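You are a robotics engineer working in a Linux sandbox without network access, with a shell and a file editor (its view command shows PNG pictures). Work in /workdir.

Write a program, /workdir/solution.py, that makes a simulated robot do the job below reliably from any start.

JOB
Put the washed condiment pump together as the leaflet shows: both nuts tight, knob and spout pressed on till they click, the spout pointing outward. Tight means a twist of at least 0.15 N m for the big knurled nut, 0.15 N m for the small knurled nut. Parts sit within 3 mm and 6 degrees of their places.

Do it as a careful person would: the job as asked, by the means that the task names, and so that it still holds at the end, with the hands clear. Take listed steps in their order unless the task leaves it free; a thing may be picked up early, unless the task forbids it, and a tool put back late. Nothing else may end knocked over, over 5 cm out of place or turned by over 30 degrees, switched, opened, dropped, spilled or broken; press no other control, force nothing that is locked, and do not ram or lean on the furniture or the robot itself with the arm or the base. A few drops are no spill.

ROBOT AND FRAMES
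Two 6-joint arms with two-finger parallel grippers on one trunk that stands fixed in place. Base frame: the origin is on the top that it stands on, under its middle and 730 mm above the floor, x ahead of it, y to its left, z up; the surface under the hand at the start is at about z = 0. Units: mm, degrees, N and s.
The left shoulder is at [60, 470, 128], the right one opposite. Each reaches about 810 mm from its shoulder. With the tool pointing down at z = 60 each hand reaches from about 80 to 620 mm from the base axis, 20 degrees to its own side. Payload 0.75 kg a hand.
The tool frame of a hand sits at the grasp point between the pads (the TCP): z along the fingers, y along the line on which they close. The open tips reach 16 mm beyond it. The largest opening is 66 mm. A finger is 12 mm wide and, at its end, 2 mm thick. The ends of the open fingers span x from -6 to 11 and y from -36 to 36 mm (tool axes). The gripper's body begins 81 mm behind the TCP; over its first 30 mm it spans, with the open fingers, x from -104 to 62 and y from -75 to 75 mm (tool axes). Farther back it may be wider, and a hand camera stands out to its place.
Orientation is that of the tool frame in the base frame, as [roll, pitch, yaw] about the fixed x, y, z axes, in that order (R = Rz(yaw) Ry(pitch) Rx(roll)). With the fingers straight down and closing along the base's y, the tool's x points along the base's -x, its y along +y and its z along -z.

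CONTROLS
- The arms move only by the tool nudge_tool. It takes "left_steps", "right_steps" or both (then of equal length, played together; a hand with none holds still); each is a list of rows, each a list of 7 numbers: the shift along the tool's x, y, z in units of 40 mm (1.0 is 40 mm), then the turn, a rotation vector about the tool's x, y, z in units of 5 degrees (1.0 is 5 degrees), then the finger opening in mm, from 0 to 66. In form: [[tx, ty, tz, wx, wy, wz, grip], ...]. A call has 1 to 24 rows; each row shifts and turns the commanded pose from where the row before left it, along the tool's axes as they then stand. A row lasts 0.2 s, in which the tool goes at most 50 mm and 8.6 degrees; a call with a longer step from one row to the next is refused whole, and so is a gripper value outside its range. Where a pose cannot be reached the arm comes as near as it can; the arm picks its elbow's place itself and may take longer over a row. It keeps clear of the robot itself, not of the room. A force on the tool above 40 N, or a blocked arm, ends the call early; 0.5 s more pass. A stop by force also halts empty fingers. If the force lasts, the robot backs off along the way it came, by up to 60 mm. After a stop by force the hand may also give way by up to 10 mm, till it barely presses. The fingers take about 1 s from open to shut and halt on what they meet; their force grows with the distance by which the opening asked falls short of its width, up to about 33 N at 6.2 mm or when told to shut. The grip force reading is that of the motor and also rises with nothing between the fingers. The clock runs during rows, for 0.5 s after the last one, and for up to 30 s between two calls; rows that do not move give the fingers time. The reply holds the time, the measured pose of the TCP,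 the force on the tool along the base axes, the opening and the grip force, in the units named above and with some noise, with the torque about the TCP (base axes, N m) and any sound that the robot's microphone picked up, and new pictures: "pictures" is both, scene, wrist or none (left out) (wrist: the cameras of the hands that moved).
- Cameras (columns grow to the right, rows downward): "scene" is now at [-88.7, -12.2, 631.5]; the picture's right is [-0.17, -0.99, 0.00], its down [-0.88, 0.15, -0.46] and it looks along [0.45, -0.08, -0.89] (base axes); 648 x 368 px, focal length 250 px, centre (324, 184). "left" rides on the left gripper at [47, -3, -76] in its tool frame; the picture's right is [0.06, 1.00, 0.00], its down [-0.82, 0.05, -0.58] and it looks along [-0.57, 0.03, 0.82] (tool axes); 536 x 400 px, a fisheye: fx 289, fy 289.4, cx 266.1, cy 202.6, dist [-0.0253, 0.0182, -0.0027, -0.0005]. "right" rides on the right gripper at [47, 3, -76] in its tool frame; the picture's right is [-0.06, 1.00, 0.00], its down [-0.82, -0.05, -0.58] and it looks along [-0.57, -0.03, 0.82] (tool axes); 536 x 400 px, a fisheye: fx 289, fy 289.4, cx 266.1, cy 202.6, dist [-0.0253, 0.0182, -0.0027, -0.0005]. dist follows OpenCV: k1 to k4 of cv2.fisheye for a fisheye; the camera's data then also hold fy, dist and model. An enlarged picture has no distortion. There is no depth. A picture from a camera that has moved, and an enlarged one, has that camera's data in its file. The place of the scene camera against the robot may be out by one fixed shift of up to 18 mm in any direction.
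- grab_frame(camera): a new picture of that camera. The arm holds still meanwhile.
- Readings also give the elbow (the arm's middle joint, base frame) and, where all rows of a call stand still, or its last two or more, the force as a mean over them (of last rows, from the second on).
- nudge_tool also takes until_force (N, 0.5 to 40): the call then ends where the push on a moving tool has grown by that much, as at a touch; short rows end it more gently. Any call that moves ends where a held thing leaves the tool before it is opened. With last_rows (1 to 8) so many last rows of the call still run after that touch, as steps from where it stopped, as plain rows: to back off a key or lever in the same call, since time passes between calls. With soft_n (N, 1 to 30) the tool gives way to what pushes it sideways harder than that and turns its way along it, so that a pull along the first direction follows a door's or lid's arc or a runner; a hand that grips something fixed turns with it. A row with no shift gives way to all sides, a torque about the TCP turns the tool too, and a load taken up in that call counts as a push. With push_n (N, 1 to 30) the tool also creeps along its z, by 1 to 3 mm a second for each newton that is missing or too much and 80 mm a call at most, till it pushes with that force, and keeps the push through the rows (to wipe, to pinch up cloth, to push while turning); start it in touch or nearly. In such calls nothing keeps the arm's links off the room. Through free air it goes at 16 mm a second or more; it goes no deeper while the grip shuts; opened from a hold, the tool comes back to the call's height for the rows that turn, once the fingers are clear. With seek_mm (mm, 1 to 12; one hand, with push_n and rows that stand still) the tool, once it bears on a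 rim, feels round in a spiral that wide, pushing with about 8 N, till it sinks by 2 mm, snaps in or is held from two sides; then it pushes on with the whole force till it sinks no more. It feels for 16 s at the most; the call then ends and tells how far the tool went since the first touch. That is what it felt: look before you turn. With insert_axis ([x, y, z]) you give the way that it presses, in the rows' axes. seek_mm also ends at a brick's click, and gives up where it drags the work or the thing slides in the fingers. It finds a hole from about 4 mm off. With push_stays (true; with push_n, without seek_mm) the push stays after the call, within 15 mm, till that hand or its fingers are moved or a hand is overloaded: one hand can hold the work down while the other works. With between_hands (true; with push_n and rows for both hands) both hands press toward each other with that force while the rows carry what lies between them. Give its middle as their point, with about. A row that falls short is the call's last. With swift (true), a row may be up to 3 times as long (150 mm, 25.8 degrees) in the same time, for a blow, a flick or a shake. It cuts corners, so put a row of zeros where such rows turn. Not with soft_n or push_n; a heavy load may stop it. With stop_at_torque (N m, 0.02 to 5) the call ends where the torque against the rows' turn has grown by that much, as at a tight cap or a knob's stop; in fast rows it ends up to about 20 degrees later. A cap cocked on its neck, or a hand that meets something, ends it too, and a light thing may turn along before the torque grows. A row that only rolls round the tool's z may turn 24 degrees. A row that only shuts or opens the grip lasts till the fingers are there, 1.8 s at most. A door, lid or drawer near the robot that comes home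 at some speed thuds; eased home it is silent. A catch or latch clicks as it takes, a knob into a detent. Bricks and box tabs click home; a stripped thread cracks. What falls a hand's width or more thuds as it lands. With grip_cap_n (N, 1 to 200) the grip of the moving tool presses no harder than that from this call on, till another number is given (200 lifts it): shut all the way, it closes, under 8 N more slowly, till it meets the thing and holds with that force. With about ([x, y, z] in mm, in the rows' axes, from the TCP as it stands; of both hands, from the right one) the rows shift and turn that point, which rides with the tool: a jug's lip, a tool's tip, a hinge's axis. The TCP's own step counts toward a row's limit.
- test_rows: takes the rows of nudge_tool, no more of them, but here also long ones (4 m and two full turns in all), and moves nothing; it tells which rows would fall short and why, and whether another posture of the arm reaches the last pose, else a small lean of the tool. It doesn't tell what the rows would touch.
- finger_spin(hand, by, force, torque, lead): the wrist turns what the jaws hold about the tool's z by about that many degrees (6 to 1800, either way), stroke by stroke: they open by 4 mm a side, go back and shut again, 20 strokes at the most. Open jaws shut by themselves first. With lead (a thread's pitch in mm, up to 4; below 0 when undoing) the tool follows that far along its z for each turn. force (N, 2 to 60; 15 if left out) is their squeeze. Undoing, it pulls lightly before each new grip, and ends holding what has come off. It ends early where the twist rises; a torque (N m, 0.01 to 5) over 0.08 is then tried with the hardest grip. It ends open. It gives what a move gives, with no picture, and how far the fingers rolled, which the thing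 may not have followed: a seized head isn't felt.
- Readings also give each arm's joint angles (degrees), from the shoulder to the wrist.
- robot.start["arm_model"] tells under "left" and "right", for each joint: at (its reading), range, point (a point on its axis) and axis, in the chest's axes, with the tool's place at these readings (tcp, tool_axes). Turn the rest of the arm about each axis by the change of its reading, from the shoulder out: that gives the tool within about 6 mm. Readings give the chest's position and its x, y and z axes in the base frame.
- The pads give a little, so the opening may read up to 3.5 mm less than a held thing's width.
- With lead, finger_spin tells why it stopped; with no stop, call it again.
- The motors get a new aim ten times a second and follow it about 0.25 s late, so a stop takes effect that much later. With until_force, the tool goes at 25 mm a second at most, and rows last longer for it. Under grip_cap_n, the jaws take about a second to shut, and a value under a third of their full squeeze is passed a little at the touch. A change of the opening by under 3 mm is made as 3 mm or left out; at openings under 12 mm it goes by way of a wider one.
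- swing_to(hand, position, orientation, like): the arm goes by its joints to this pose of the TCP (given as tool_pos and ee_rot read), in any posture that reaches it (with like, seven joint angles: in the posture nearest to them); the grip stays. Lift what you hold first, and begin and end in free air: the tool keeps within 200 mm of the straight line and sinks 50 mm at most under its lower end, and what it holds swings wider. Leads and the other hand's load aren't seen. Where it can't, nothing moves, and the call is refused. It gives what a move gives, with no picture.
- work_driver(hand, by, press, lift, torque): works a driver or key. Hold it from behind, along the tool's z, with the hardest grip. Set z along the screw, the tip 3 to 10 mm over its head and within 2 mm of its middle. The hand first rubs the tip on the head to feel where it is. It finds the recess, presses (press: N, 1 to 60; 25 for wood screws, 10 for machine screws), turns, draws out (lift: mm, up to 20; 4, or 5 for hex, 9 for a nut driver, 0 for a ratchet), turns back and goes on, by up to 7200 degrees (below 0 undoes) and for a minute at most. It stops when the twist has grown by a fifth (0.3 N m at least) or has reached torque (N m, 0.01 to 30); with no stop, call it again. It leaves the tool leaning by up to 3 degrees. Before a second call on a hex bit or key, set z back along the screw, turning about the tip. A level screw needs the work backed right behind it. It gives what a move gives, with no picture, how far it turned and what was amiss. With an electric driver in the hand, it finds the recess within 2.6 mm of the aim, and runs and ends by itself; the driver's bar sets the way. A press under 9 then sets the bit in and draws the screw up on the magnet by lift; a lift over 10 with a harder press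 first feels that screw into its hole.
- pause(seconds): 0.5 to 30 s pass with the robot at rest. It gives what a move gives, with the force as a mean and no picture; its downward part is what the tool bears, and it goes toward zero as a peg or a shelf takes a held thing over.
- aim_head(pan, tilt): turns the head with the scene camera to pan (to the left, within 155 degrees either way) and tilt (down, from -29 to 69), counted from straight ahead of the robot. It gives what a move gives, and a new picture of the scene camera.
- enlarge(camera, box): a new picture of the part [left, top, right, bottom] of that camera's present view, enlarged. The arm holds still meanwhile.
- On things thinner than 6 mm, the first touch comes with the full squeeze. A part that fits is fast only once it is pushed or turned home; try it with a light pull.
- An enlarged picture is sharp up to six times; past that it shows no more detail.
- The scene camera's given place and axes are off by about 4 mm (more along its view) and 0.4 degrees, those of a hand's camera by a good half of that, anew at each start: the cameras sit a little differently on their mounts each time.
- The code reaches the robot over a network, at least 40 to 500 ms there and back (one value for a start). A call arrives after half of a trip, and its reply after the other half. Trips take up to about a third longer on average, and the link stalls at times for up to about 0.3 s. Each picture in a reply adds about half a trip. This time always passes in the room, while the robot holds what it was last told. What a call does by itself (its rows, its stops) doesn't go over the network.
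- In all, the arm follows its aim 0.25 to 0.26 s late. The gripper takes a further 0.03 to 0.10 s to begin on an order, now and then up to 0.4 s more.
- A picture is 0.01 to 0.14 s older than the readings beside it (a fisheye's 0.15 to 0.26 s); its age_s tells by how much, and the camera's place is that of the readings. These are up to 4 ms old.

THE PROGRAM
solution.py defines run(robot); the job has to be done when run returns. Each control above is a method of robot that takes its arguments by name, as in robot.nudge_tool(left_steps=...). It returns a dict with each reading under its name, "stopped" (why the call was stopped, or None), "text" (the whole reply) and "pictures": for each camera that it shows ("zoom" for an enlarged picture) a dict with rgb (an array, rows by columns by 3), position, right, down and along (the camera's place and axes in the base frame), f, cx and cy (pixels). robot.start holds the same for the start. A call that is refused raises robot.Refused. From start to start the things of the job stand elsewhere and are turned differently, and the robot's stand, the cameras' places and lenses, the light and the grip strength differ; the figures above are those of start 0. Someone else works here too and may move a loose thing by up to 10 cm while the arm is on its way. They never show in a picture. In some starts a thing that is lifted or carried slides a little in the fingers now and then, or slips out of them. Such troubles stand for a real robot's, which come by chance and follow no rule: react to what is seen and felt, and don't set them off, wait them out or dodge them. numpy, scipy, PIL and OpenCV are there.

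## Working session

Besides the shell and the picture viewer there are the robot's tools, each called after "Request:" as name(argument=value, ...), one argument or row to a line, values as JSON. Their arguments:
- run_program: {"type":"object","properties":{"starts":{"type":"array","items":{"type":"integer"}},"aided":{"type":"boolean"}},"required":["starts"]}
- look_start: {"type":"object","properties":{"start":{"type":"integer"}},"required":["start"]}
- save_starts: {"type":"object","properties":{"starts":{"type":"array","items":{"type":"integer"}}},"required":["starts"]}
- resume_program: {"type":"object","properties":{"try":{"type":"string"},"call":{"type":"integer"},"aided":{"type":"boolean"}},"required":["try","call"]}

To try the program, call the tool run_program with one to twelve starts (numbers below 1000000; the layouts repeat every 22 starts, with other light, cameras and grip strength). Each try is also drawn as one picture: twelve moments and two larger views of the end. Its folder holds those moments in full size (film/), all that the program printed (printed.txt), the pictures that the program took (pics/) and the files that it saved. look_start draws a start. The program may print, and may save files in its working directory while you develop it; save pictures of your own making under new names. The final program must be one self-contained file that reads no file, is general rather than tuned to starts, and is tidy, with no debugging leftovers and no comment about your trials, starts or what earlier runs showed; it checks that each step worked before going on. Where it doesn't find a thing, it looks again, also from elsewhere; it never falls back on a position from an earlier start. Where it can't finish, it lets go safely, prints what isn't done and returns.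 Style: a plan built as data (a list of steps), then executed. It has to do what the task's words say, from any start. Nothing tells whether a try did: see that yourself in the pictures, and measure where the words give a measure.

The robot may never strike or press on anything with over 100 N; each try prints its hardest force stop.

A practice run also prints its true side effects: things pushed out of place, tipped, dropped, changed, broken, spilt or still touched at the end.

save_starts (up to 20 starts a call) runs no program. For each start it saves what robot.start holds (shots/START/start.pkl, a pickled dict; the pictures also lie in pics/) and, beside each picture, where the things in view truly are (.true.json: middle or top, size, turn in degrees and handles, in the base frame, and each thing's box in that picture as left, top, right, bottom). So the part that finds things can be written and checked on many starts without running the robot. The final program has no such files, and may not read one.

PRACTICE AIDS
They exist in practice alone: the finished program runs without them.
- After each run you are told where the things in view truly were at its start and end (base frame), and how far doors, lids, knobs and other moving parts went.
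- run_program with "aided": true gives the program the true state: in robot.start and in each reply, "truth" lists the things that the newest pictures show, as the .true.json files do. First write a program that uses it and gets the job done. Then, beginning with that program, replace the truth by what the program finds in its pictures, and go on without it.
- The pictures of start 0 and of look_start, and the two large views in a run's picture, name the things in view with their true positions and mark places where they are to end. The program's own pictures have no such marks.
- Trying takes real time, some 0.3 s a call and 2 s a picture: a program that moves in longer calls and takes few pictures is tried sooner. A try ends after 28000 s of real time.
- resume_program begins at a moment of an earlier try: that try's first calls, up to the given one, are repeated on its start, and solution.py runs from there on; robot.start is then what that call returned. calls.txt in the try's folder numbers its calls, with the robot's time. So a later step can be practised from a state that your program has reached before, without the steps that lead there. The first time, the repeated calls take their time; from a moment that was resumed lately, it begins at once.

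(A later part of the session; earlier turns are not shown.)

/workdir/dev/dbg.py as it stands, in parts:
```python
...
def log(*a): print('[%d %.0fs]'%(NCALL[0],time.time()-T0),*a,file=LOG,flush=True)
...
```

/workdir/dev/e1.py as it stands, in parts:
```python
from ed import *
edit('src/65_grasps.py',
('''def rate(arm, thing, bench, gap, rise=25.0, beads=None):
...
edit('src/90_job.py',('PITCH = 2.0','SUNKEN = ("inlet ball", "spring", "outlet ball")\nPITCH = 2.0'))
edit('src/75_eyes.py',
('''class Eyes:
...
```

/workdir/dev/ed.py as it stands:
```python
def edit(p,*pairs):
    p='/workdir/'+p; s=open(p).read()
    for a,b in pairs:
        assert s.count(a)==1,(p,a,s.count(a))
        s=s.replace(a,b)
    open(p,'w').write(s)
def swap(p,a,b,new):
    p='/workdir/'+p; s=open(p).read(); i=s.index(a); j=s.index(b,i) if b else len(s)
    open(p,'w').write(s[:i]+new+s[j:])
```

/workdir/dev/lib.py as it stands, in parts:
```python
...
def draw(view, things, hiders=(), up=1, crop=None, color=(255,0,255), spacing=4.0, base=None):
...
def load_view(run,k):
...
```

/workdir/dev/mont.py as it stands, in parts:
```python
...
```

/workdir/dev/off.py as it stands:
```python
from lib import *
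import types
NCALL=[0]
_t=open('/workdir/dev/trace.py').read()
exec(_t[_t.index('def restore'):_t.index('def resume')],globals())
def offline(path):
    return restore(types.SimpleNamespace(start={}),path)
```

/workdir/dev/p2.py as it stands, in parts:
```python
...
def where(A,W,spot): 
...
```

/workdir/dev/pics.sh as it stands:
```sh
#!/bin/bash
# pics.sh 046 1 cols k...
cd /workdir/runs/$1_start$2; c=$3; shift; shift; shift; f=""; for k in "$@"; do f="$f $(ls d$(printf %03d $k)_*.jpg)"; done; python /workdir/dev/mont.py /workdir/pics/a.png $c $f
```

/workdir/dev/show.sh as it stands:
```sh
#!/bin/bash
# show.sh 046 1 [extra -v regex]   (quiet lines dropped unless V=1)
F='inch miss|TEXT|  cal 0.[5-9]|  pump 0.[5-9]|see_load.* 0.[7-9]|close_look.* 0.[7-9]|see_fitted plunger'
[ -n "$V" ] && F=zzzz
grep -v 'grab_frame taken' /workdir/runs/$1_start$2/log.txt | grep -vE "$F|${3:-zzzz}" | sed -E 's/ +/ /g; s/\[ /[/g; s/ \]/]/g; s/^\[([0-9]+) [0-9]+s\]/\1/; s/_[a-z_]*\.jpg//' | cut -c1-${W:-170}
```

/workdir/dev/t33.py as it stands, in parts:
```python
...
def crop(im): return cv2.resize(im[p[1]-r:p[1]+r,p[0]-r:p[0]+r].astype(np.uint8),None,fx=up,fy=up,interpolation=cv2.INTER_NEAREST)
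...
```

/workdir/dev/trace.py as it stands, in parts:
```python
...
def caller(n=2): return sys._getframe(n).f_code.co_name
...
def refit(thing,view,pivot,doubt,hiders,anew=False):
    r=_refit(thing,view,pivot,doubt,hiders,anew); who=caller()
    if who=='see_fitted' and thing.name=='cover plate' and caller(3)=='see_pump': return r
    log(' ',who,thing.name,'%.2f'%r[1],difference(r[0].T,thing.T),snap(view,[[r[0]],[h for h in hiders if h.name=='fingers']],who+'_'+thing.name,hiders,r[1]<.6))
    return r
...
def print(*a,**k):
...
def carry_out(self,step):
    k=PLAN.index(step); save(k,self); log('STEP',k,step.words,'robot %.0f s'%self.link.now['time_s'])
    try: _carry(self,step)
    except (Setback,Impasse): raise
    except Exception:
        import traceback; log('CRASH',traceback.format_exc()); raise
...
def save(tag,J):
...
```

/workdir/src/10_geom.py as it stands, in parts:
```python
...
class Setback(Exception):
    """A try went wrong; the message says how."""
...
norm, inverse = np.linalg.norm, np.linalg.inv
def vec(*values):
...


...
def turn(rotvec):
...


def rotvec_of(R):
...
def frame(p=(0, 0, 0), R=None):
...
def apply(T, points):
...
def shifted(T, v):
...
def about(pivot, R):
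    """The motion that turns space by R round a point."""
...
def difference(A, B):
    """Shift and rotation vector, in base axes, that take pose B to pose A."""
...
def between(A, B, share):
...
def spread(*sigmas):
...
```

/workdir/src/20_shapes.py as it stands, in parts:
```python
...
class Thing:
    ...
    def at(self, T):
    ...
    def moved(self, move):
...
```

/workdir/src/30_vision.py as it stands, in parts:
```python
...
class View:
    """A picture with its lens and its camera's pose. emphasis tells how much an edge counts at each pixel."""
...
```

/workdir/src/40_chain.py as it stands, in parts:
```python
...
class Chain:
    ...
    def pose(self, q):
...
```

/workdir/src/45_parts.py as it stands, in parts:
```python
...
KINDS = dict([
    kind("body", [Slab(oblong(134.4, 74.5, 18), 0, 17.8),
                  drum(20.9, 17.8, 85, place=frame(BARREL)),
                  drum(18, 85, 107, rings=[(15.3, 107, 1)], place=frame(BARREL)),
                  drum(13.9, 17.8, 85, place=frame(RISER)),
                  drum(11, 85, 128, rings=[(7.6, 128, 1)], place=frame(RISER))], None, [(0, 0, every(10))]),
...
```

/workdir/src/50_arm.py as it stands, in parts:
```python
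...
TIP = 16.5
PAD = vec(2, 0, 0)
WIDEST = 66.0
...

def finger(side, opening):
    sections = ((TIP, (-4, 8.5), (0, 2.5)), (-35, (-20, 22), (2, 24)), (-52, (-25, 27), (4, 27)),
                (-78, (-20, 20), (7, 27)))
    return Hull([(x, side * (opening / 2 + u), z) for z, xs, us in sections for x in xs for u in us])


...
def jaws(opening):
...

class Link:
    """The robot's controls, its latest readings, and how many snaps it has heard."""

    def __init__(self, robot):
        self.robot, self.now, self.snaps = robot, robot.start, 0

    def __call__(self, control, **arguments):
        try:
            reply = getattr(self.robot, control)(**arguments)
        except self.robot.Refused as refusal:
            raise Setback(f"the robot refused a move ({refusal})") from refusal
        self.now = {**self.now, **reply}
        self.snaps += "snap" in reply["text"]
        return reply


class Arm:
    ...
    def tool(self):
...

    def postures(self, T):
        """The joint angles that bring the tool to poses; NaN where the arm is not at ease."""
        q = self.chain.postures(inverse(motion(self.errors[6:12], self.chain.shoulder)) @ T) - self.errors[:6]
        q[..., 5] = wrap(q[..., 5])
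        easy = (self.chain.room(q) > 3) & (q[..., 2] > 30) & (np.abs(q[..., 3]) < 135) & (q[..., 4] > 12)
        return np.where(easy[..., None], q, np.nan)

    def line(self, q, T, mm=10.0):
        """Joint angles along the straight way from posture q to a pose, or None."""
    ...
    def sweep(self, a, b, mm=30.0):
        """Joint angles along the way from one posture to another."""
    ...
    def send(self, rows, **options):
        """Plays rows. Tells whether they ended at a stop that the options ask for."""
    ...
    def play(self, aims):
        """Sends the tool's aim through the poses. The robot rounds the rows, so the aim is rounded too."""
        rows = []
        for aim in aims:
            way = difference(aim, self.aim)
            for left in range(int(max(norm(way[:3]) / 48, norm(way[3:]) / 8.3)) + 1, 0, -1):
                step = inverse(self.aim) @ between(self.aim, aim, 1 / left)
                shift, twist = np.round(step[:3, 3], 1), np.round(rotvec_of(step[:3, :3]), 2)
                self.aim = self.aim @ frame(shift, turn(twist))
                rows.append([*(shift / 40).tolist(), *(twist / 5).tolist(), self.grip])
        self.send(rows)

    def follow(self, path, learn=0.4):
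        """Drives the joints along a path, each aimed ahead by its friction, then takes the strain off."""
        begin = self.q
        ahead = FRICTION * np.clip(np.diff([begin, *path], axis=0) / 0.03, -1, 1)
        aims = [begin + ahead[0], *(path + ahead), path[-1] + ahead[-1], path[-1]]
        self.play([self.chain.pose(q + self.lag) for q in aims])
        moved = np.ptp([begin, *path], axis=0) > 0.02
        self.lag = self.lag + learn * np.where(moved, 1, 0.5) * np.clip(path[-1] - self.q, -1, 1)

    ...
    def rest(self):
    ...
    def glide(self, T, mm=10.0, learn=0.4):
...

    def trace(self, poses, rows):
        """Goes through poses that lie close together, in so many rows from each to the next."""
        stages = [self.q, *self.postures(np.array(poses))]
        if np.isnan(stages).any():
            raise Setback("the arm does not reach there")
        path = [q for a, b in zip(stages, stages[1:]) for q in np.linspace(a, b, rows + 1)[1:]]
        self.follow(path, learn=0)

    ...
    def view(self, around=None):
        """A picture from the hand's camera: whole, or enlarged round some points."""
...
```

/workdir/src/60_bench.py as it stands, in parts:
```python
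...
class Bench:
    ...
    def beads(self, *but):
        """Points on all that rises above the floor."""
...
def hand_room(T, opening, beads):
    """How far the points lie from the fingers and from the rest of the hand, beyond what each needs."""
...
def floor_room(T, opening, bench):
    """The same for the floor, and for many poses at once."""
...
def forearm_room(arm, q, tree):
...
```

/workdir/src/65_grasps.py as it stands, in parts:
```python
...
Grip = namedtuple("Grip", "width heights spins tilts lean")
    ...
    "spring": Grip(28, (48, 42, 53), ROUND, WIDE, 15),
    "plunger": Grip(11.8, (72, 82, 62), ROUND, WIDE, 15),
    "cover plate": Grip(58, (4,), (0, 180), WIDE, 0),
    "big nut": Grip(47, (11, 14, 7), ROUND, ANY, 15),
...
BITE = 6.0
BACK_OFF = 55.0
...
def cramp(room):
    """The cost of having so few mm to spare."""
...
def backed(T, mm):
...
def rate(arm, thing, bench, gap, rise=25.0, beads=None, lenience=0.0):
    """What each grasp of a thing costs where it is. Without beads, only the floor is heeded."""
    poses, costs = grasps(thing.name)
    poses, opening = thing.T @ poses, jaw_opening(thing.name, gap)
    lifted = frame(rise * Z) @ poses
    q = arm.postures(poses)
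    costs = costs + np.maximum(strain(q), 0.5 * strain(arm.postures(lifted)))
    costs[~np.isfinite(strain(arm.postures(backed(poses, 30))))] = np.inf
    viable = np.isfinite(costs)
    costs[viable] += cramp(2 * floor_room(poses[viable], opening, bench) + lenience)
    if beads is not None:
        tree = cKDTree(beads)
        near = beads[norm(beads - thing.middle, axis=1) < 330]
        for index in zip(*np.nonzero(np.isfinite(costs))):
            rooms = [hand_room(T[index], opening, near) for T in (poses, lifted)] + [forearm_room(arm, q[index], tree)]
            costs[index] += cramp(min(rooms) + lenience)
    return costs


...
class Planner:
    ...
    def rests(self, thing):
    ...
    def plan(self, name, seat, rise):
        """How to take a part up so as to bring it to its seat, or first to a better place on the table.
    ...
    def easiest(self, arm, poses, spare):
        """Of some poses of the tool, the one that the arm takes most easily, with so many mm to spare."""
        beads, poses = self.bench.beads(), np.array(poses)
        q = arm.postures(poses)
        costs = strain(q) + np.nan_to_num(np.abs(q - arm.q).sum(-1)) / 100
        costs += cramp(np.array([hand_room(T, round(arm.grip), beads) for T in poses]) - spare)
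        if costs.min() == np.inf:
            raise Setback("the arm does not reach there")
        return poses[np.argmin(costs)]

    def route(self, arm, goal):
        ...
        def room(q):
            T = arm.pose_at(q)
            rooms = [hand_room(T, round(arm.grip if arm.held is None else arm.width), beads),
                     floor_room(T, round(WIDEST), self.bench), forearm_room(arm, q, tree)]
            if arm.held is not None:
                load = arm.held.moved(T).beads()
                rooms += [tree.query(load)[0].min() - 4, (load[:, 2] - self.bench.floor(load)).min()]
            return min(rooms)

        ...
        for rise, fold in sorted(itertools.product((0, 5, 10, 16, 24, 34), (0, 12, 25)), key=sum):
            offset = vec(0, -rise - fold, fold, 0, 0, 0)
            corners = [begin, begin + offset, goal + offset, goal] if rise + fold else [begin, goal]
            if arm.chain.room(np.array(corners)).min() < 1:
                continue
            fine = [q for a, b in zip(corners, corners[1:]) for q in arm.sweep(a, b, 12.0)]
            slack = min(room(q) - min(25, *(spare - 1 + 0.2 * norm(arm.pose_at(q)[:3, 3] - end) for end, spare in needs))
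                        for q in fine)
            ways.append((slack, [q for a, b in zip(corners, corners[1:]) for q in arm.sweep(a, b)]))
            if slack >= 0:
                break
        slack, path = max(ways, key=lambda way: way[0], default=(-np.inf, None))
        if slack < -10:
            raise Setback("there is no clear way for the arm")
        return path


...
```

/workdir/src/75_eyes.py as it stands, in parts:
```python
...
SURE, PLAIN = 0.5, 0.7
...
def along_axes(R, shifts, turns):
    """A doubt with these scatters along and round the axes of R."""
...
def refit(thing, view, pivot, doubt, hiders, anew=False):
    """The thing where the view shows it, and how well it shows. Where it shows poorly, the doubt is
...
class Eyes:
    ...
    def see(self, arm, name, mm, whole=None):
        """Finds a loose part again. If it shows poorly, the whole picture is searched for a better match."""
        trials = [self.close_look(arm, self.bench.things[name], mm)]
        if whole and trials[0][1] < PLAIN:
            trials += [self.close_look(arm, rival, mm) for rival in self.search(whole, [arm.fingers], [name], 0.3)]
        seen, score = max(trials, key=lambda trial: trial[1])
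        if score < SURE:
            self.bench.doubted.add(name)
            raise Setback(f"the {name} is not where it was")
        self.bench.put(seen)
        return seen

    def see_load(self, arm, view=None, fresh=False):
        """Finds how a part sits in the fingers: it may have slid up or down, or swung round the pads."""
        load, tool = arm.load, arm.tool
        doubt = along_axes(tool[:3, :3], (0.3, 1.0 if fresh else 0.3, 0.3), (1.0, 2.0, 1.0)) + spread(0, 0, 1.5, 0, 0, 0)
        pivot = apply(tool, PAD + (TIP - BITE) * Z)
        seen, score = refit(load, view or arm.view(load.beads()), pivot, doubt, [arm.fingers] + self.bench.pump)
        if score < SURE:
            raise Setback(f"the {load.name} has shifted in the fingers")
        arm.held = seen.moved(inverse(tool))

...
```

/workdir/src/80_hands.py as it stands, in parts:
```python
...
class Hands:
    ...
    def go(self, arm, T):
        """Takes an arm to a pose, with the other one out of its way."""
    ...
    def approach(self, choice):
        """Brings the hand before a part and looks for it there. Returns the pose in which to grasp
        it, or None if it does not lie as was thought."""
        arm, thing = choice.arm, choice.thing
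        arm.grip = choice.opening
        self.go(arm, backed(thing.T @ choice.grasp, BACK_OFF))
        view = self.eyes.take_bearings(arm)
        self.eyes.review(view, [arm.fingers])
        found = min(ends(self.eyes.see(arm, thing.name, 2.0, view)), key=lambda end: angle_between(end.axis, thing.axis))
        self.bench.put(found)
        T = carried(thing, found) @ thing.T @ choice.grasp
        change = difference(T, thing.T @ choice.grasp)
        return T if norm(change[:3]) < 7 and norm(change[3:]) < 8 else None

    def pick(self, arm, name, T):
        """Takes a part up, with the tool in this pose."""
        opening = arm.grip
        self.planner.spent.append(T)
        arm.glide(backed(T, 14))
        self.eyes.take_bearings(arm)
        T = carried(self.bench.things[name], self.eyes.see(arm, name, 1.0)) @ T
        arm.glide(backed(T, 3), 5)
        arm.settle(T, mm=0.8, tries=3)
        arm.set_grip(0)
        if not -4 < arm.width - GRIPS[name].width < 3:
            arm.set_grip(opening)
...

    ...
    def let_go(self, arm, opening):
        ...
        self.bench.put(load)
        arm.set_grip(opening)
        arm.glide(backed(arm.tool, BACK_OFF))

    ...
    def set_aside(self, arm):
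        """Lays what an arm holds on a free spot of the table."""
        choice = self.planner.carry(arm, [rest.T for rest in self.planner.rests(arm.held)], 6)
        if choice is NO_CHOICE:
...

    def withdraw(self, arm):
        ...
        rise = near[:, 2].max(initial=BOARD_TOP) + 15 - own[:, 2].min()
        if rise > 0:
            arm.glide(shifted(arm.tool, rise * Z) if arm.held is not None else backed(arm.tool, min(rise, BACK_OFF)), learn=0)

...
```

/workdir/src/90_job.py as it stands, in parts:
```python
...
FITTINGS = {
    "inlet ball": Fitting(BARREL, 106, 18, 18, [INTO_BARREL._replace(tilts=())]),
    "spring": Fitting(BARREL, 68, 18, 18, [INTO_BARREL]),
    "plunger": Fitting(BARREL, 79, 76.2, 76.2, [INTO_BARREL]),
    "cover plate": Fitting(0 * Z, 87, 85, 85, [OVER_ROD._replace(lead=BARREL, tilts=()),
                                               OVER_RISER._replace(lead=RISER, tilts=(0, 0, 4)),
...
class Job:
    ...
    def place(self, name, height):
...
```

```bash
cd /workdir; W=300 dev/show.sh 046 2 | grep FIND | head -6 | tail -3; dev/show.sh 046 12 'glide|grip' | sed -n '/STEP 2/,$p' | grep -v "^[0-9]* go" | head -60; ls runs/046_start2/*.jpg | head -12
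```

```text
14 FIND 8 0.6 11s -> small nut [152. -371. 7.] tilt 0 a0.85; first collar [181. -170. 8.] tilt 0 a0.88; second collar [281. -194. 8.] tilt 0 a0.90; big nut [467. -235. 11.] tilt 0 a0.68; inlet ball [335. -35. 18.] tilt 0 a0.87; outlet ball [482. -163. 7.] tilt 0 a0.85 
14 FIND 5 0.35 18s -> spring [81. -18. 29.] tilt 0 a0.53; cover plate [428. -389. 24.] tilt 0 a0.62; spout [210. -9. 16.] tilt 78 a0.57; plunger [413. -141. 13.] tilt 99 a0.44; knob [207. -312. 19.] tilt 90 a0.42 d004
49 FIND ['spring'] 0.3 1s -> spring [81. -18. 29.] tilt 0 a0.36 d016
47 STEP 2 put the spring into the barrel robot 100 s
47 PLAN spring direct right cost 7.3 open 44 tilt -60.0 [72. 42. 71. -8. 96. -16.] [63. 26. 92. -52. 96. 127.] [210. -109. 14.] [372. -220. 68.]
50 close_look spring 0.54 [-0.61 -0.3 -0.04 1.75 37.35 -0.22] d015
50 FIND ['spring'] 0.3 1s -> spring [210. -110. 14.] tilt 90 a0.40 d016
51 close_look spring 0.60 [-0.15 -1.25 0.35 -2.91 -61.86 -0.5] d017
54 close_look spring 0.60 [0.07 0.16 0.19 -0.12 1.88 0.07] d018
59 see_load spring 0.69 [-0.34 -0.06 -0.27 0.05 -7.86 0.14] d019
63 see_load spring 0.56 [-0.35 0.18 -0.31 0.11 0.4 -4.71] d021
63 OFFSET [-16.53 6.23 19.88] lean 0.5
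65 see_load spring 0.63 [0.14 -0.09 0.06 -0.18 -0.13 0.2] d023
65 OFFSET [0.43 0.01 8.75] lean 0.7
68 see_load spring 0.62 [-0. 0.01 -0.1 -0.06 -0.04 -2.02] d025
68 OFFSET [-0.71 -0.01 -6.85] lean 0.5
70 PRINT put the spring into the barrel: the arm does not reach there
72 WITHDRAWN right None
73 shows_in_barrel spring 0.17 [0.06 -0.15 -0.69 -0.01 -0. -3.55] d027
73 STEP 3 put the plunger into the barrel robot 143 s
73 PLAN plunger direct right cost 2.6 open 27 tilt -30.0 [76. 40. 62. -2. 48. 0.] [40. -8. 117. -4. 42. 4.] [215. 145. 49.] [372. -219. 80.]
89 OFFSET [12.24 7.7 27.32] lean 0.3
91 OFFSET [-0.27 -1.9 12.01] lean 0.6
95 OFFSET [-0.25 0.1 -5.94] lean 0.1
99 MISFIT plunger [-0.05 0.07 1.32 -0.06 -0.89 -0.] body [395.98 -199.03] 36.1
99 STEP 4 lay the cover plate on robot 187 s
99 PLAN cover plate direct right cost 4.4 open 66 tilt 20.0 [2. 12. 116. 24. 53. 76.] [39. 33. 69. -0. 98. 1.] [417. -384. 24.] [396. -199. 87.]
115 see_load cover plate 0.47 [-0.77 0.33 -1.63 -1.45 2.3 -0.99] d044
115 SETBACK in look_in the cover plate has shifted in the fingers
115 PRINT lay the cover plate on: the cover plate has shifted in the fingers
117 WITHDRAWN right cover plate
120 see_load cover plate 0.43 [-1.49 0.13 -1.22 -1.4 2.32 -0.23] d047
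120 SETBACK in look_in the cover plate has shifted in the fingers
120 PRINT lay the cover plate on: the cover plate has shifted in the fingers
122 WITHDRAWN right cover plate
122 SETBACK in set_aside there is no room to set the cover plate down
122 PRINT lay the cover plate on: there is no room to set the cover plate down
123 WITHDRAWN right cover plate
126 see_load cover plate 0.43 [-1.54 0.13 -1.31 -1.15 2.44 -0.21] d050
126 SETBACK in look_in the cover plate has shifted in the fingers
126 PRINT lay the cover plate on: the cover plate has shifted in the fingers
128 WITHDRAWN right cover plate
128 SETBACK in set_aside there is no room to set the cover plate down
129 WITHDRAWN right cover plate
129 SETBACK in set_aside there is no room to set the cover plate down
130 PRINT Gave up: 4 tries have failed. Not done: lay the cover plate on; put the small nut on the riser; tighten the small nut; put the big nut on the barrel; tighten th
runs/046_start2/d001_find.jpg
runs/046_start2/d002_find.jpg
runs/046_start2/d003_find.jpg
runs/046_start2/d004_find.jpg
runs/046_start2/d005_close_look_inlet_ball.jpg
runs/046_start2/d006_close_look_inlet_ball.jpg
runs/046_start2/d007_see_load_inlet_ball.jpg
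runs/046_start2/d008_pump.jpg
runs/046_start2/d009_see_load_inlet_ball.jpg
runs/046_start2/d010_pump.jpg
runs/046_start2/d011_see_load_inlet_ball.jpg
runs/046_start2/d012_pump.jpg
```

```bash
cd /workdir; dev/pics.sh 046 12 3 41 42 44; python - <<'EOF'
from PIL import Image
a=Image.open('/workdir/pics/a.png'); b=Image.open('/workdir/runs/046_start2/d004_find.jpg'); print(b.size,a.size)
w,h=b.size; b=b.crop((int(w*.25),int(h*.1),int(w*.8),int(h*.6)))
c=Image.new('RGB',(max(a.width,b.width),a.height+b.height)); c.paste(a,(0,0)); c.paste(b,(0,a.height)); c.save('/workdir/pics/a.png')
EOF
```

```text
(1944, 1104) (1020, 340)
```

View /workdir/pics/a.png

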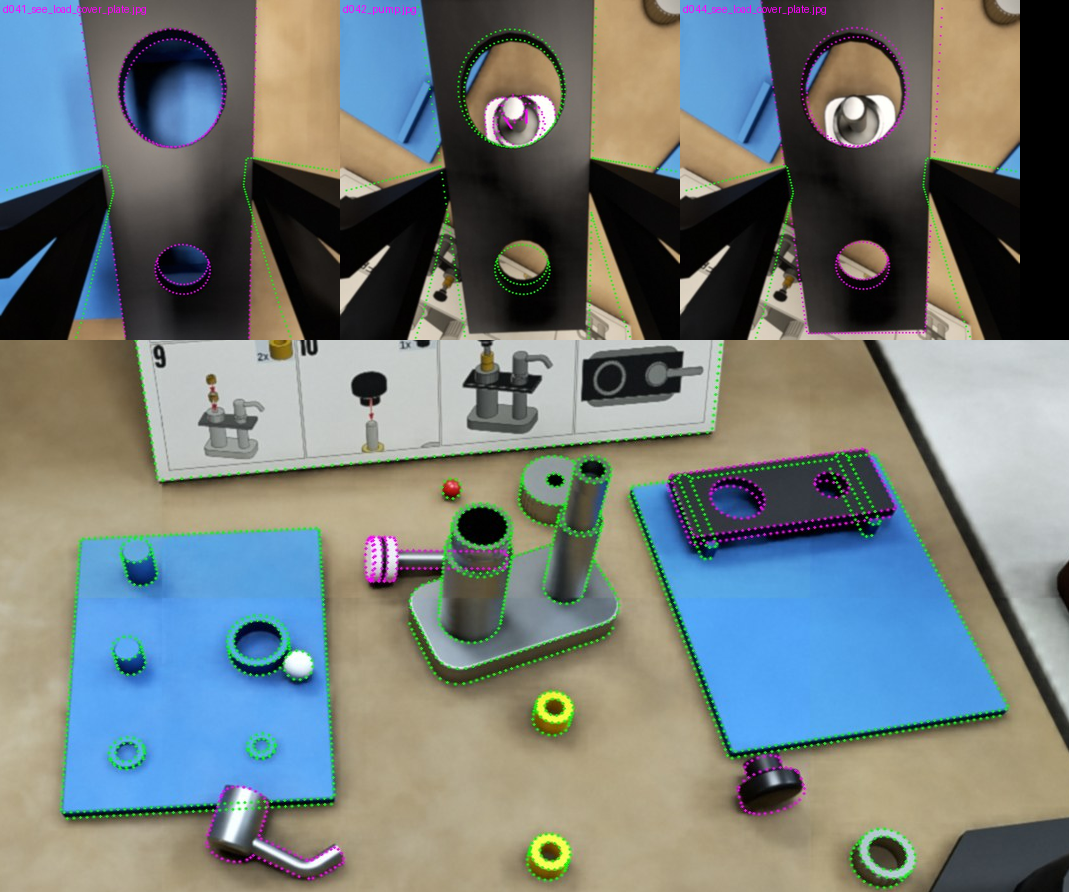

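```bash
cd /workdir/dev; cat > e2.py <<'EOF'
from ed import *
edit('src/50_arm.py',
('''

def finger(side, opening):''','''
KNUCKLES = np.array([(0, 0, 0, 35), (0, 0, -88, 30), (0, 55, -88, 35), (0, -55, -88, 35), (-85, 0, -115, 28),
                     (50, 0, -80, 10), (0, 0, -160, 48)], float)


def finger(side, opening):'''),
('''class Link:''','''def row(step, grip):
    """A row for this step of the tool, rounded as the robot rounds it, and the step that it then is."""
    shift, twist = np.round(step[:3, 3], 1), np.round(rotvec_of(step[:3, :3]), 2)
    return [*(shift / 40).tolist(), *(twist / 5).tolist(), grip], frame(shift, turn(twist))


class Link:'''),
('''    def postures(self, T):
        """The joint angles that bring the tool to poses; NaN where the arm is not at ease."""''',
'''    def own_room(self, T):
        """About how far the hand is, in these poses, from where the robot holds it off its own body."""
        balls = KNUCKLES[:, :3] @ np.swapaxes(T[..., :3, :3], -1, -2) + T[..., None, :3, 3]
        rooms = []
        for foot, way, radius in ((self.chain.shoulder * (1, 1, 0), 53 * Z, 109), (0 * Z, 44 * Z, 53),
                                  (22 * X, vec(-189, 0, 560), 27)):
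            along = np.clip((balls - foot) @ way / (way @ way), 0, 1)
            rooms.append((norm(balls - foot - along[..., None] * way, axis=-1) - KNUCKLES[:, 3] - radius).min(-1))
        return np.min(rooms, axis=0)

    def postures(self, T):
        """The joint angles that bring the tool to poses; NaN where the arm is not at ease."""'''),
('''        return np.where(easy[..., None], q, np.nan)''','''        return np.where((easy & (self.own_room(T) > -12))[..., None], q, np.nan)'''),
('''        """Sends the tool's aim through the poses. The robot rounds the rows, so the aim is rounded too."""''','''        """Sends the tool's aim through the poses."""'''),
('''                step = inverse(self.aim) @ between(self.aim, aim, 1 / left)
                shift, twist = np.round(step[:3, 3], 1), np.round(rotvec_of(step[:3, :3]), 2)
                self.aim = self.aim @ frame(shift, turn(twist))
                rows.append([*(shift / 40).tolist(), *(twist / 5).tolist(), self.grip])
        self.send(rows)
''','''                numbers, step = row(inverse(self.aim) @ between(self.aim, aim, 1 / left), self.grip)
                self.aim = self.aim @ step
                rows.append(numbers)
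        self.send(rows)

    def may_follow(self, path):
        """Whether the robot would let the hand go along a path. Near its body, the robot is asked."""
        stages = np.unique(np.linspace(0, len(path) - 1, 24).round().astype(int))
        poses = [self.aim] + [self.chain.pose(path[k] + self.lag) for k in stages]
        if self.own_room(np.array(poses)).min() > 45:
            return True
        rows = [row(inverse(a) @ b, self.grip)[0] for a, b in zip(poses, poses[1:])]
        return "fall short" not in self.link("test_rows", **{f"{self.side}_steps": rows})["text"]
'''),
('''        begin = self.q
        ahead =''','''        if not self.may_follow(path):
            raise Setback("the hand would come too near the robot's body")
        begin = self.q
        ahead ='''),
('''    def trace(self, poses, rows):''','''    def back_off(self, mm):
        """Draws the hand back along its fingers, by so much or as far as it easily goes."""
        for share in (1, 0.7, 0.4):
            path = self.line(self.q, self.tool @ frame(-share * mm * Z))
            if path is not None and self.may_follow(path):
                return self.follow(path)
        self.glide(shifted(self.tool, 0.5 * mm * Z))

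    def trace(self, poses, rows):'''),
)
edit('src/65_grasps.py',
('Grip(11.8, (72, 82, 62)','Grip(11.8, (72, 82, 62, 50, 38, 30)'),
('Grip(58, (4,), (0, 180)','Grip(58, (4, 8), (0, 180)'),
('''    viable = np.isfinite(costs)
''','''    costs += cramp((np.min([arm.own_room(T) for T in (poses, lifted, backed(poses, 30))], axis=0) + 6) / 4 + lenience)
    viable = np.isfinite(costs)
'''),
('''        costs += cramp(np.array([hand_room(T, round(arm.grip), beads) for T in poses]) - spare)''',
'''        costs += cramp(np.array([hand_room(T, round(arm.grip), beads) for T in poses]) - spare)
        costs += cramp(arm.own_room(poses) / 4)'''),
('''floor_room(T, round(WIDEST), self.bench), forearm_room(arm, q, tree)]''','''floor_room(T, round(WIDEST), self.bench), forearm_room(arm, q, tree), arm.own_room(T) + 5]'''),
('''            ways.append((slack, [q for a, b in zip(corners, corners[1:]) for q in arm.sweep(a, b)]))
            if slack >= 0:
                break
''','''            path = [q for a, b in zip(corners, corners[1:]) for q in arm.sweep(a, b)]
            if slack > -10 and arm.may_follow(path):
                ways.append((slack, path))
                if slack >= 0:
                    break
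'''),
('''        slack, path = max(ways, key=lambda way: way[0], default=(-np.inf, None))
        if slack < -10:
            raise Setback("there is no clear way for the arm")
        return path
''','''        if not ways:
            raise Setback("there is no clear way for the arm")
        return max(ways, key=lambda way: way[0])[1]
'''),
)
edit('src/75_eyes.py',
('''        pivot = apply(tool, PAD + (TIP - BITE) * Z)
        seen, score = refit(load, view or arm.view(load.beads()), pivot, doubt, [arm.fingers] + self.bench.pump)
''','''        pivot, view = apply(tool, PAD + (TIP - BITE) * Z), view or arm.view(load.beads())

        def swung(degrees):
            thing = load.moved(about(pivot, turn(tool[:3, 1] * degrees)))
            return refit(thing, view, pivot, doubt, [arm.fingers] + self.bench.pump)

        seen, score = swung(0)
        if score < (SURE if load.name == "spring" else PLAIN):
            trials = [swung(degrees) for degrees in (-24, -15, -7, 7, 15, 24)]
            seen, score = max([(seen, score)] + [trial for trial in trials if trial[1] > score + 0.06], key=lambda trial: trial[1])
'''))
edit('src/80_hands.py',
('''        arm.glide(backed(arm.tool, BACK_OFF))''','''        arm.back_off(BACK_OFF)'''),
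('''[rest.T for rest in self.planner.rests(arm.held)]''','''[shifted(rest.T, 3 * Z) for rest in self.planner.rests(arm.held)]'''),
('''        if rise > 0:
            arm.glide(shifted(arm.tool, rise * Z) if arm.held is not None else backed(arm.tool, min(rise, BACK_OFF)), learn=0)''',
'''        if rise > 0 and arm.held is None:
            arm.back_off(min(rise, BACK_OFF))
        elif rise > 0:
            arm.glide(shifted(arm.tool, rise * Z), learn=0)'''),
('''        arm.grip = choice.opening
        self.go(arm, backed(thing.T @ choice.grasp, BACK_OFF))
''','''        arm.grip = choice.opening
        self.planner.spent.append(thing.T @ choice.grasp)
        poses = [backed(thing.T @ choice.grasp, mm) for mm in (BACK_OFF, 40, 30)]
        self.go(arm, next((T for T in poses if np.isfinite(arm.postures(T)).all() and arm.own_room(T) > 0), poses[-1]))
'''),
('''        return T if norm(change[:3]) < 7 and norm(change[3:]) < 8 else None''','''        if norm(change[:3]) < 7 and norm(change[3:]) < 8:
            return T
        self.planner.spent.pop()
        return None'''),
('''        self.planner.spent.append(T)
        arm.glide(backed(T, 14))''','''        arm.glide(backed(T, 14))'''),
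)
EOF
python e2.py; cat > t38.py <<'EOF'
from off import *
V,groups,hid=load_view(46,44) if 0 else (None,)*3
import lib
def lv(folder,k):
    d,groups,hid=pickle.load(open(f'/workdir/runs/{folder}/d{k:03d}.pkl','rb'))
    V=View.__new__(View); V.__dict__=d; V.image=d['image'].astype(np.float32)/256; V.emphasis=np.ones(V.image.shape[:2],np.float32)
    mk=lambda n,T,o=None: (jaws(o) if n=='fingers' else KINDS[n].thing).at(T)
    return V,[[mk(*t) for t in g if t[0] in KINDS] for g in groups],[mk(*t) for t in hid if t[0] in KINDS or t[0]=='fingers']
J=offline('046_start12/state_r117.pkl'); V,g,hid=lv('046_start12',44); tool=hid[0].T
load=J.arm.held.moved(tool); pivot=apply(tool, PAD + (TIP - BITE) * Z)
doubt = along_axes(tool[:3, :3], (0.3, 0.3, 0.3), (1.0, 2.0, 1.0)) + spread(0, 0, 1.5, 0, 0, 0)
for d in (0,-24,-15,-7,7,15,24):
    s,sc=refit(load.moved(about(pivot, turn(tool[:3, 1] * d))),V,pivot,doubt,hid); print(d,'%.2f'%sc,difference(inverse(tool)@s.T,J.arm.held.T))
for f,st,n in (('046_start2',3,'plunger'),('046_start1',7,'big nut')):
    J=offline(f+'/state_%d.pkl'%st); t=time.time(); c,d=J.planner.plan(n,J.place(n,FITTINGS[n].release),45); print(n,c.cost,d,c.arm.side,c.grasp[:3,3],c.arm.postures(c.thing.T@c.grasp),c.arm.own_room(c.thing.T@c.grasp),time.time()-t)
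EOF
python t38.py
```

```text
0 0.47 [-0.15  0.73  1.68 -0.48  2.73  0.85]
-24 0.18 [ -0.63   0.84  -1.7    0.28 -21.26  -0.47]
-15 0.28 [  0.01   0.78  -1.55   1.21 -12.8   -0.92]
-7 0.43 [ 0.29  0.36 -0.61  0.57 -5.6   0.04]
7 0.39 [ 0.22  0.06 -0.06 -0.21  6.33  0.03]
15 0.38 [-0.37  0.57  1.94 -4.91 11.62 -2.45]
24 0.14 [ 0.44 -1.5   2.34  0.41 22.13 -2.13]
plunger 32.19328866514948 False right [-8.74  5.05 33.52] [ 25.85  41.61  80.09  51.13  76.51 -81.97] 309.41526148727405 4.89238977432251
big nut 1.3139346083956998 True right [-0.44  1.65 21.55] [ -7.21 -11.04 146.48  -2.74  59.66 129.87] 10.644095019564872 2.0914249420166016
```

```bash
cd /workdir/dev; cat >> off.py <<'EOF'
def lv(folder,k):
    d,groups,hid=pickle.load(open(f'/workdir/runs/{folder}/d{k:03d}.pkl','rb'))
    V=View.__new__(View); V.__dict__=d; V.image=d['image'].astype(np.float32)/256; V.emphasis=np.ones(V.image.shape[:2],np.float32)
    mk=lambda n,T,o=None: (jaws(o) if n=='fingers' else KINDS[n].thing).at(T)
    return V,[[mk(*t) for t in g if t[0] in KINDS] for g in groups],[mk(*t) for t in hid if t[0] in KINDS or t[0]=='fingers']
def out(*ims): Image.fromarray(np.hstack(ims)).save('/workdir/pics/a.png')
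EOF
cat > t39.py <<'EOF'
from off import *
J=offline('046_start12/state_r117.pkl'); V,g,hid=lv('046_start12',44); tool=hid[0].T
load=J.arm.held.moved(tool); pivot=apply(tool, PAD + (TIP - BITE) * Z)
best=[]
for dx in (-6,0,6):
  for dz in (-3,0,3):
    for d in (-6,0,6):
        t=load.moved(shifted(about(pivot, turn(tool[:3, 1] * d)),tool[:3,:3]@(dx,0,dz)))
        best.append(refit(t,V,pivot,spread(2,2,2,2,2,2),hid))
s,sc=max(best,key=lambda b:b[1]); print(sc,difference(inverse(tool)@s.T,J.arm.held.T),V.size, J.arm.held.T)
out(draw(V,[load],hid),draw(V,[s],hid))
EOF
python t39.py; cd ..; V=1 dev/show.sh 046 12 | sed -n '/STEP 4/,/^115 SETB/p' | grep -v TEXT
```

```text
0.775698184967041 [-1.17  0.18  3.87  0.93  1.66  0.27] [536. 536.] [[-0.94  0.01  0.33  0.5 ]
 [ 0.    1.   -0.01  0.33]
 [-0.33 -0.01 -0.94 14.7 ]
 [ 0.    0.    0.    1.  ]]
99 STEP 4 lay the cover plate on robot 187 s
99 PLAN cover plate direct right cost 4.4 open 66 tilt 20.0 [2. 12. 116. 24. 53. 76.] [39. 33. 69. -0. 98. 1.] [417. -384. 24.] [396. -199. 87.]
101 go right [-1. 7. 112. 21. 63. 77.] miss [1.14 -0.5 -1.23 -0.07 -0.05 0.2] lag [0.03 -0.79 -0.39 -0.03 -0.09 0.2]
102 cal 0.85 543 [-0.69 -0.96 -0.1 -0.06 -0.06 0.03] 
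103 close_look cover plate 0.80 [-0.09 0.52 0.12 0.01 -0.05 -0.16] d039
104 glide miss [0.58 -0.01 -1.51 0.05 0.03 0.2] F [3.5 0.2 -1.6]
105 cal 0.83 515 [-0.31 0.14 -0.09 -0.08 -0.23 -0.05] 
106 close_look cover plate 0.70 [0.07 -0.02 0.41 0.08 0.16 -0.05] d040
107 glide miss [0.42 0.19 -0.55 -0.15 0.05 0.09] F [1.3 1. -1.3]
108 inch miss [0.34 -0.53 0.36] [-0.12 0.34 -0.41] F [-0.1 0.1 -1.1]
109 grip 0 57.0 33.2
110 glide miss [1.26 -0.36 -0.06 -0.08 -0.24 -0.21] F [3.3 -0.1 -0.8]
111 see_load cover plate 0.74 [0.31 -0.24 0.09 0.46 -0.6 0.22] d041
113 go right [39. 31. 51. -1. 117. 2.] miss [-0.44 -0.43 -1.25 -0.03 0.16 -0.17] lag [0.02 -0.9 -0.45 0.06 0.18 0.09]
114 cal 0.69 620 [-1.87 0.66 -0.01 -0.15 -0.18 0.12] 
115 pump 0.77 179 [1.43 -0.18 0.09 -0.08 -0.22 0.05] d042
115 see_fitted plunger 0.65 [0.01 0.08 0.01 0.01 0.05 -0.] d043
115 see_load cover plate 0.47 [-0.77 0.33 -1.63 -1.45 2.3 -0.99] d044
115 SETBACK in look_in the cover plate has shifted in the fingers
```

View /workdir/pics/a.png

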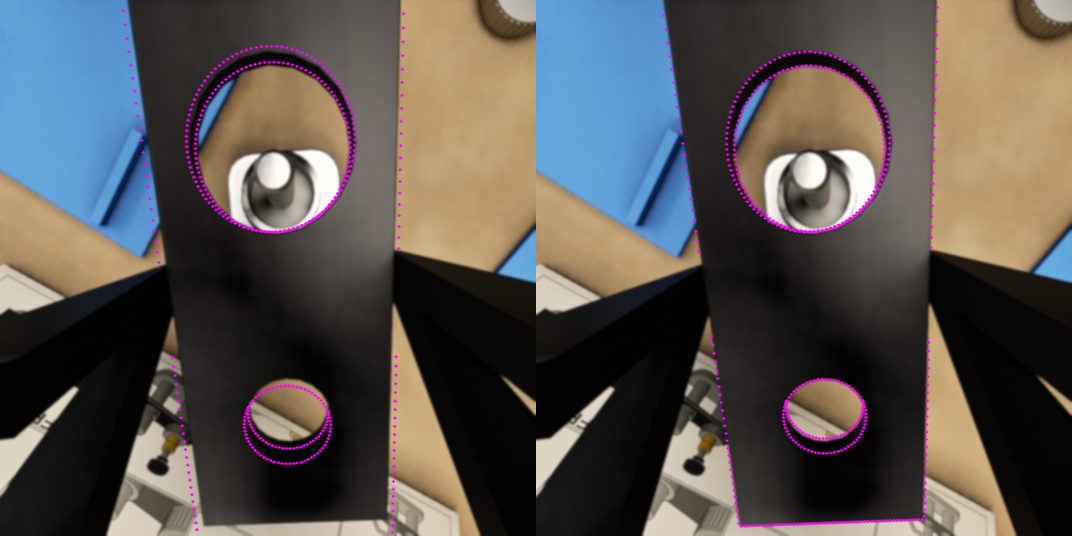

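```bash
cd /workdir/dev; cat > e3.py <<'EOF'
from ed import *
swap('src/75_eyes.py','        def swung(degrees):','        if score < SURE:\n            raise Setback(f"the {load.name} has shifted','''        def moved(slide, swing):
            thing = load.moved(shifted(about(pivot, turn(tool[:3, 1] * swing)), -slide * Z))
            return refit(thing, view, pivot, doubt, [arm.fingers] + self.bench.pump)

        trials = [moved(0, 0)]
        if trials[0][1] < (SURE if load.name == "spring" else PLAIN):
            others = [moved(*way) for way in itertools.product((0, 3.5, 7), (0, -9, 9, -20, 20)) if any(way)]
            trials += [trial for trial in others if trial[1] > trials[0][1] + 0.06]
        seen, score = max(trials, key=lambda trial: trial[1])
''')
edit('src/65_grasps.py',('(poses, lifted, backed(poses, 30))], axis=0) + 6) / 4','(poses, lifted, backed(poses, 40))], axis=0) + 6) / 6'))
EOF
python e3.py; cd ..; python - <<'EOF'
import re
p='/workdir/dev/trace.py'; s=open(p).read()
s=s.replace("    if who=='see_fitted' and","    if who=='moved':\n        if caller(3)!='see_load': return r\n        who='see_load'\n    if who=='see_fitted' and")
s=s.replace("TRIES=4","TRIES=5\ntrace(Eyes,'see_load',lambda self,r,arm,*a,**k: log('    held',apply(arm.held.T,arm.held.centre)))\ntrace(Arm,'may_follow',lambda self,r,p: r or log('FALLS SHORT',p[-1].round(0),'%.0f'%self.own_room(self.chain.pose(p[-1]))))")
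s=s.replace("log('STEP',k,step.words,'robot %.0f s'%self.link.now['time_s'])","import resource; log('STEP',k,step.words,'robot %.0f s'%self.link.now['time_s'],'cpu %.0f'%time.process_time(),'MB',resource.getrusage(0).ru_maxrss//1024)")
open(p,'w').write(s)
EOF
sed -i "s/^F='inch miss|/F='inch miss|    held|/" dev/show.sh
python dev/build.py dbg.py trace.py; free -m; df -h /workdir | tail -1; du -sh runs
```

```text
2461 lines
               total        used        free      shared  buff/cache   available
Mem:            3984         337        3550          13         327        3647
Swap:              0           0           0
/dev/vda        252G  4.3G   77G   6% /
2.8G	runs
```

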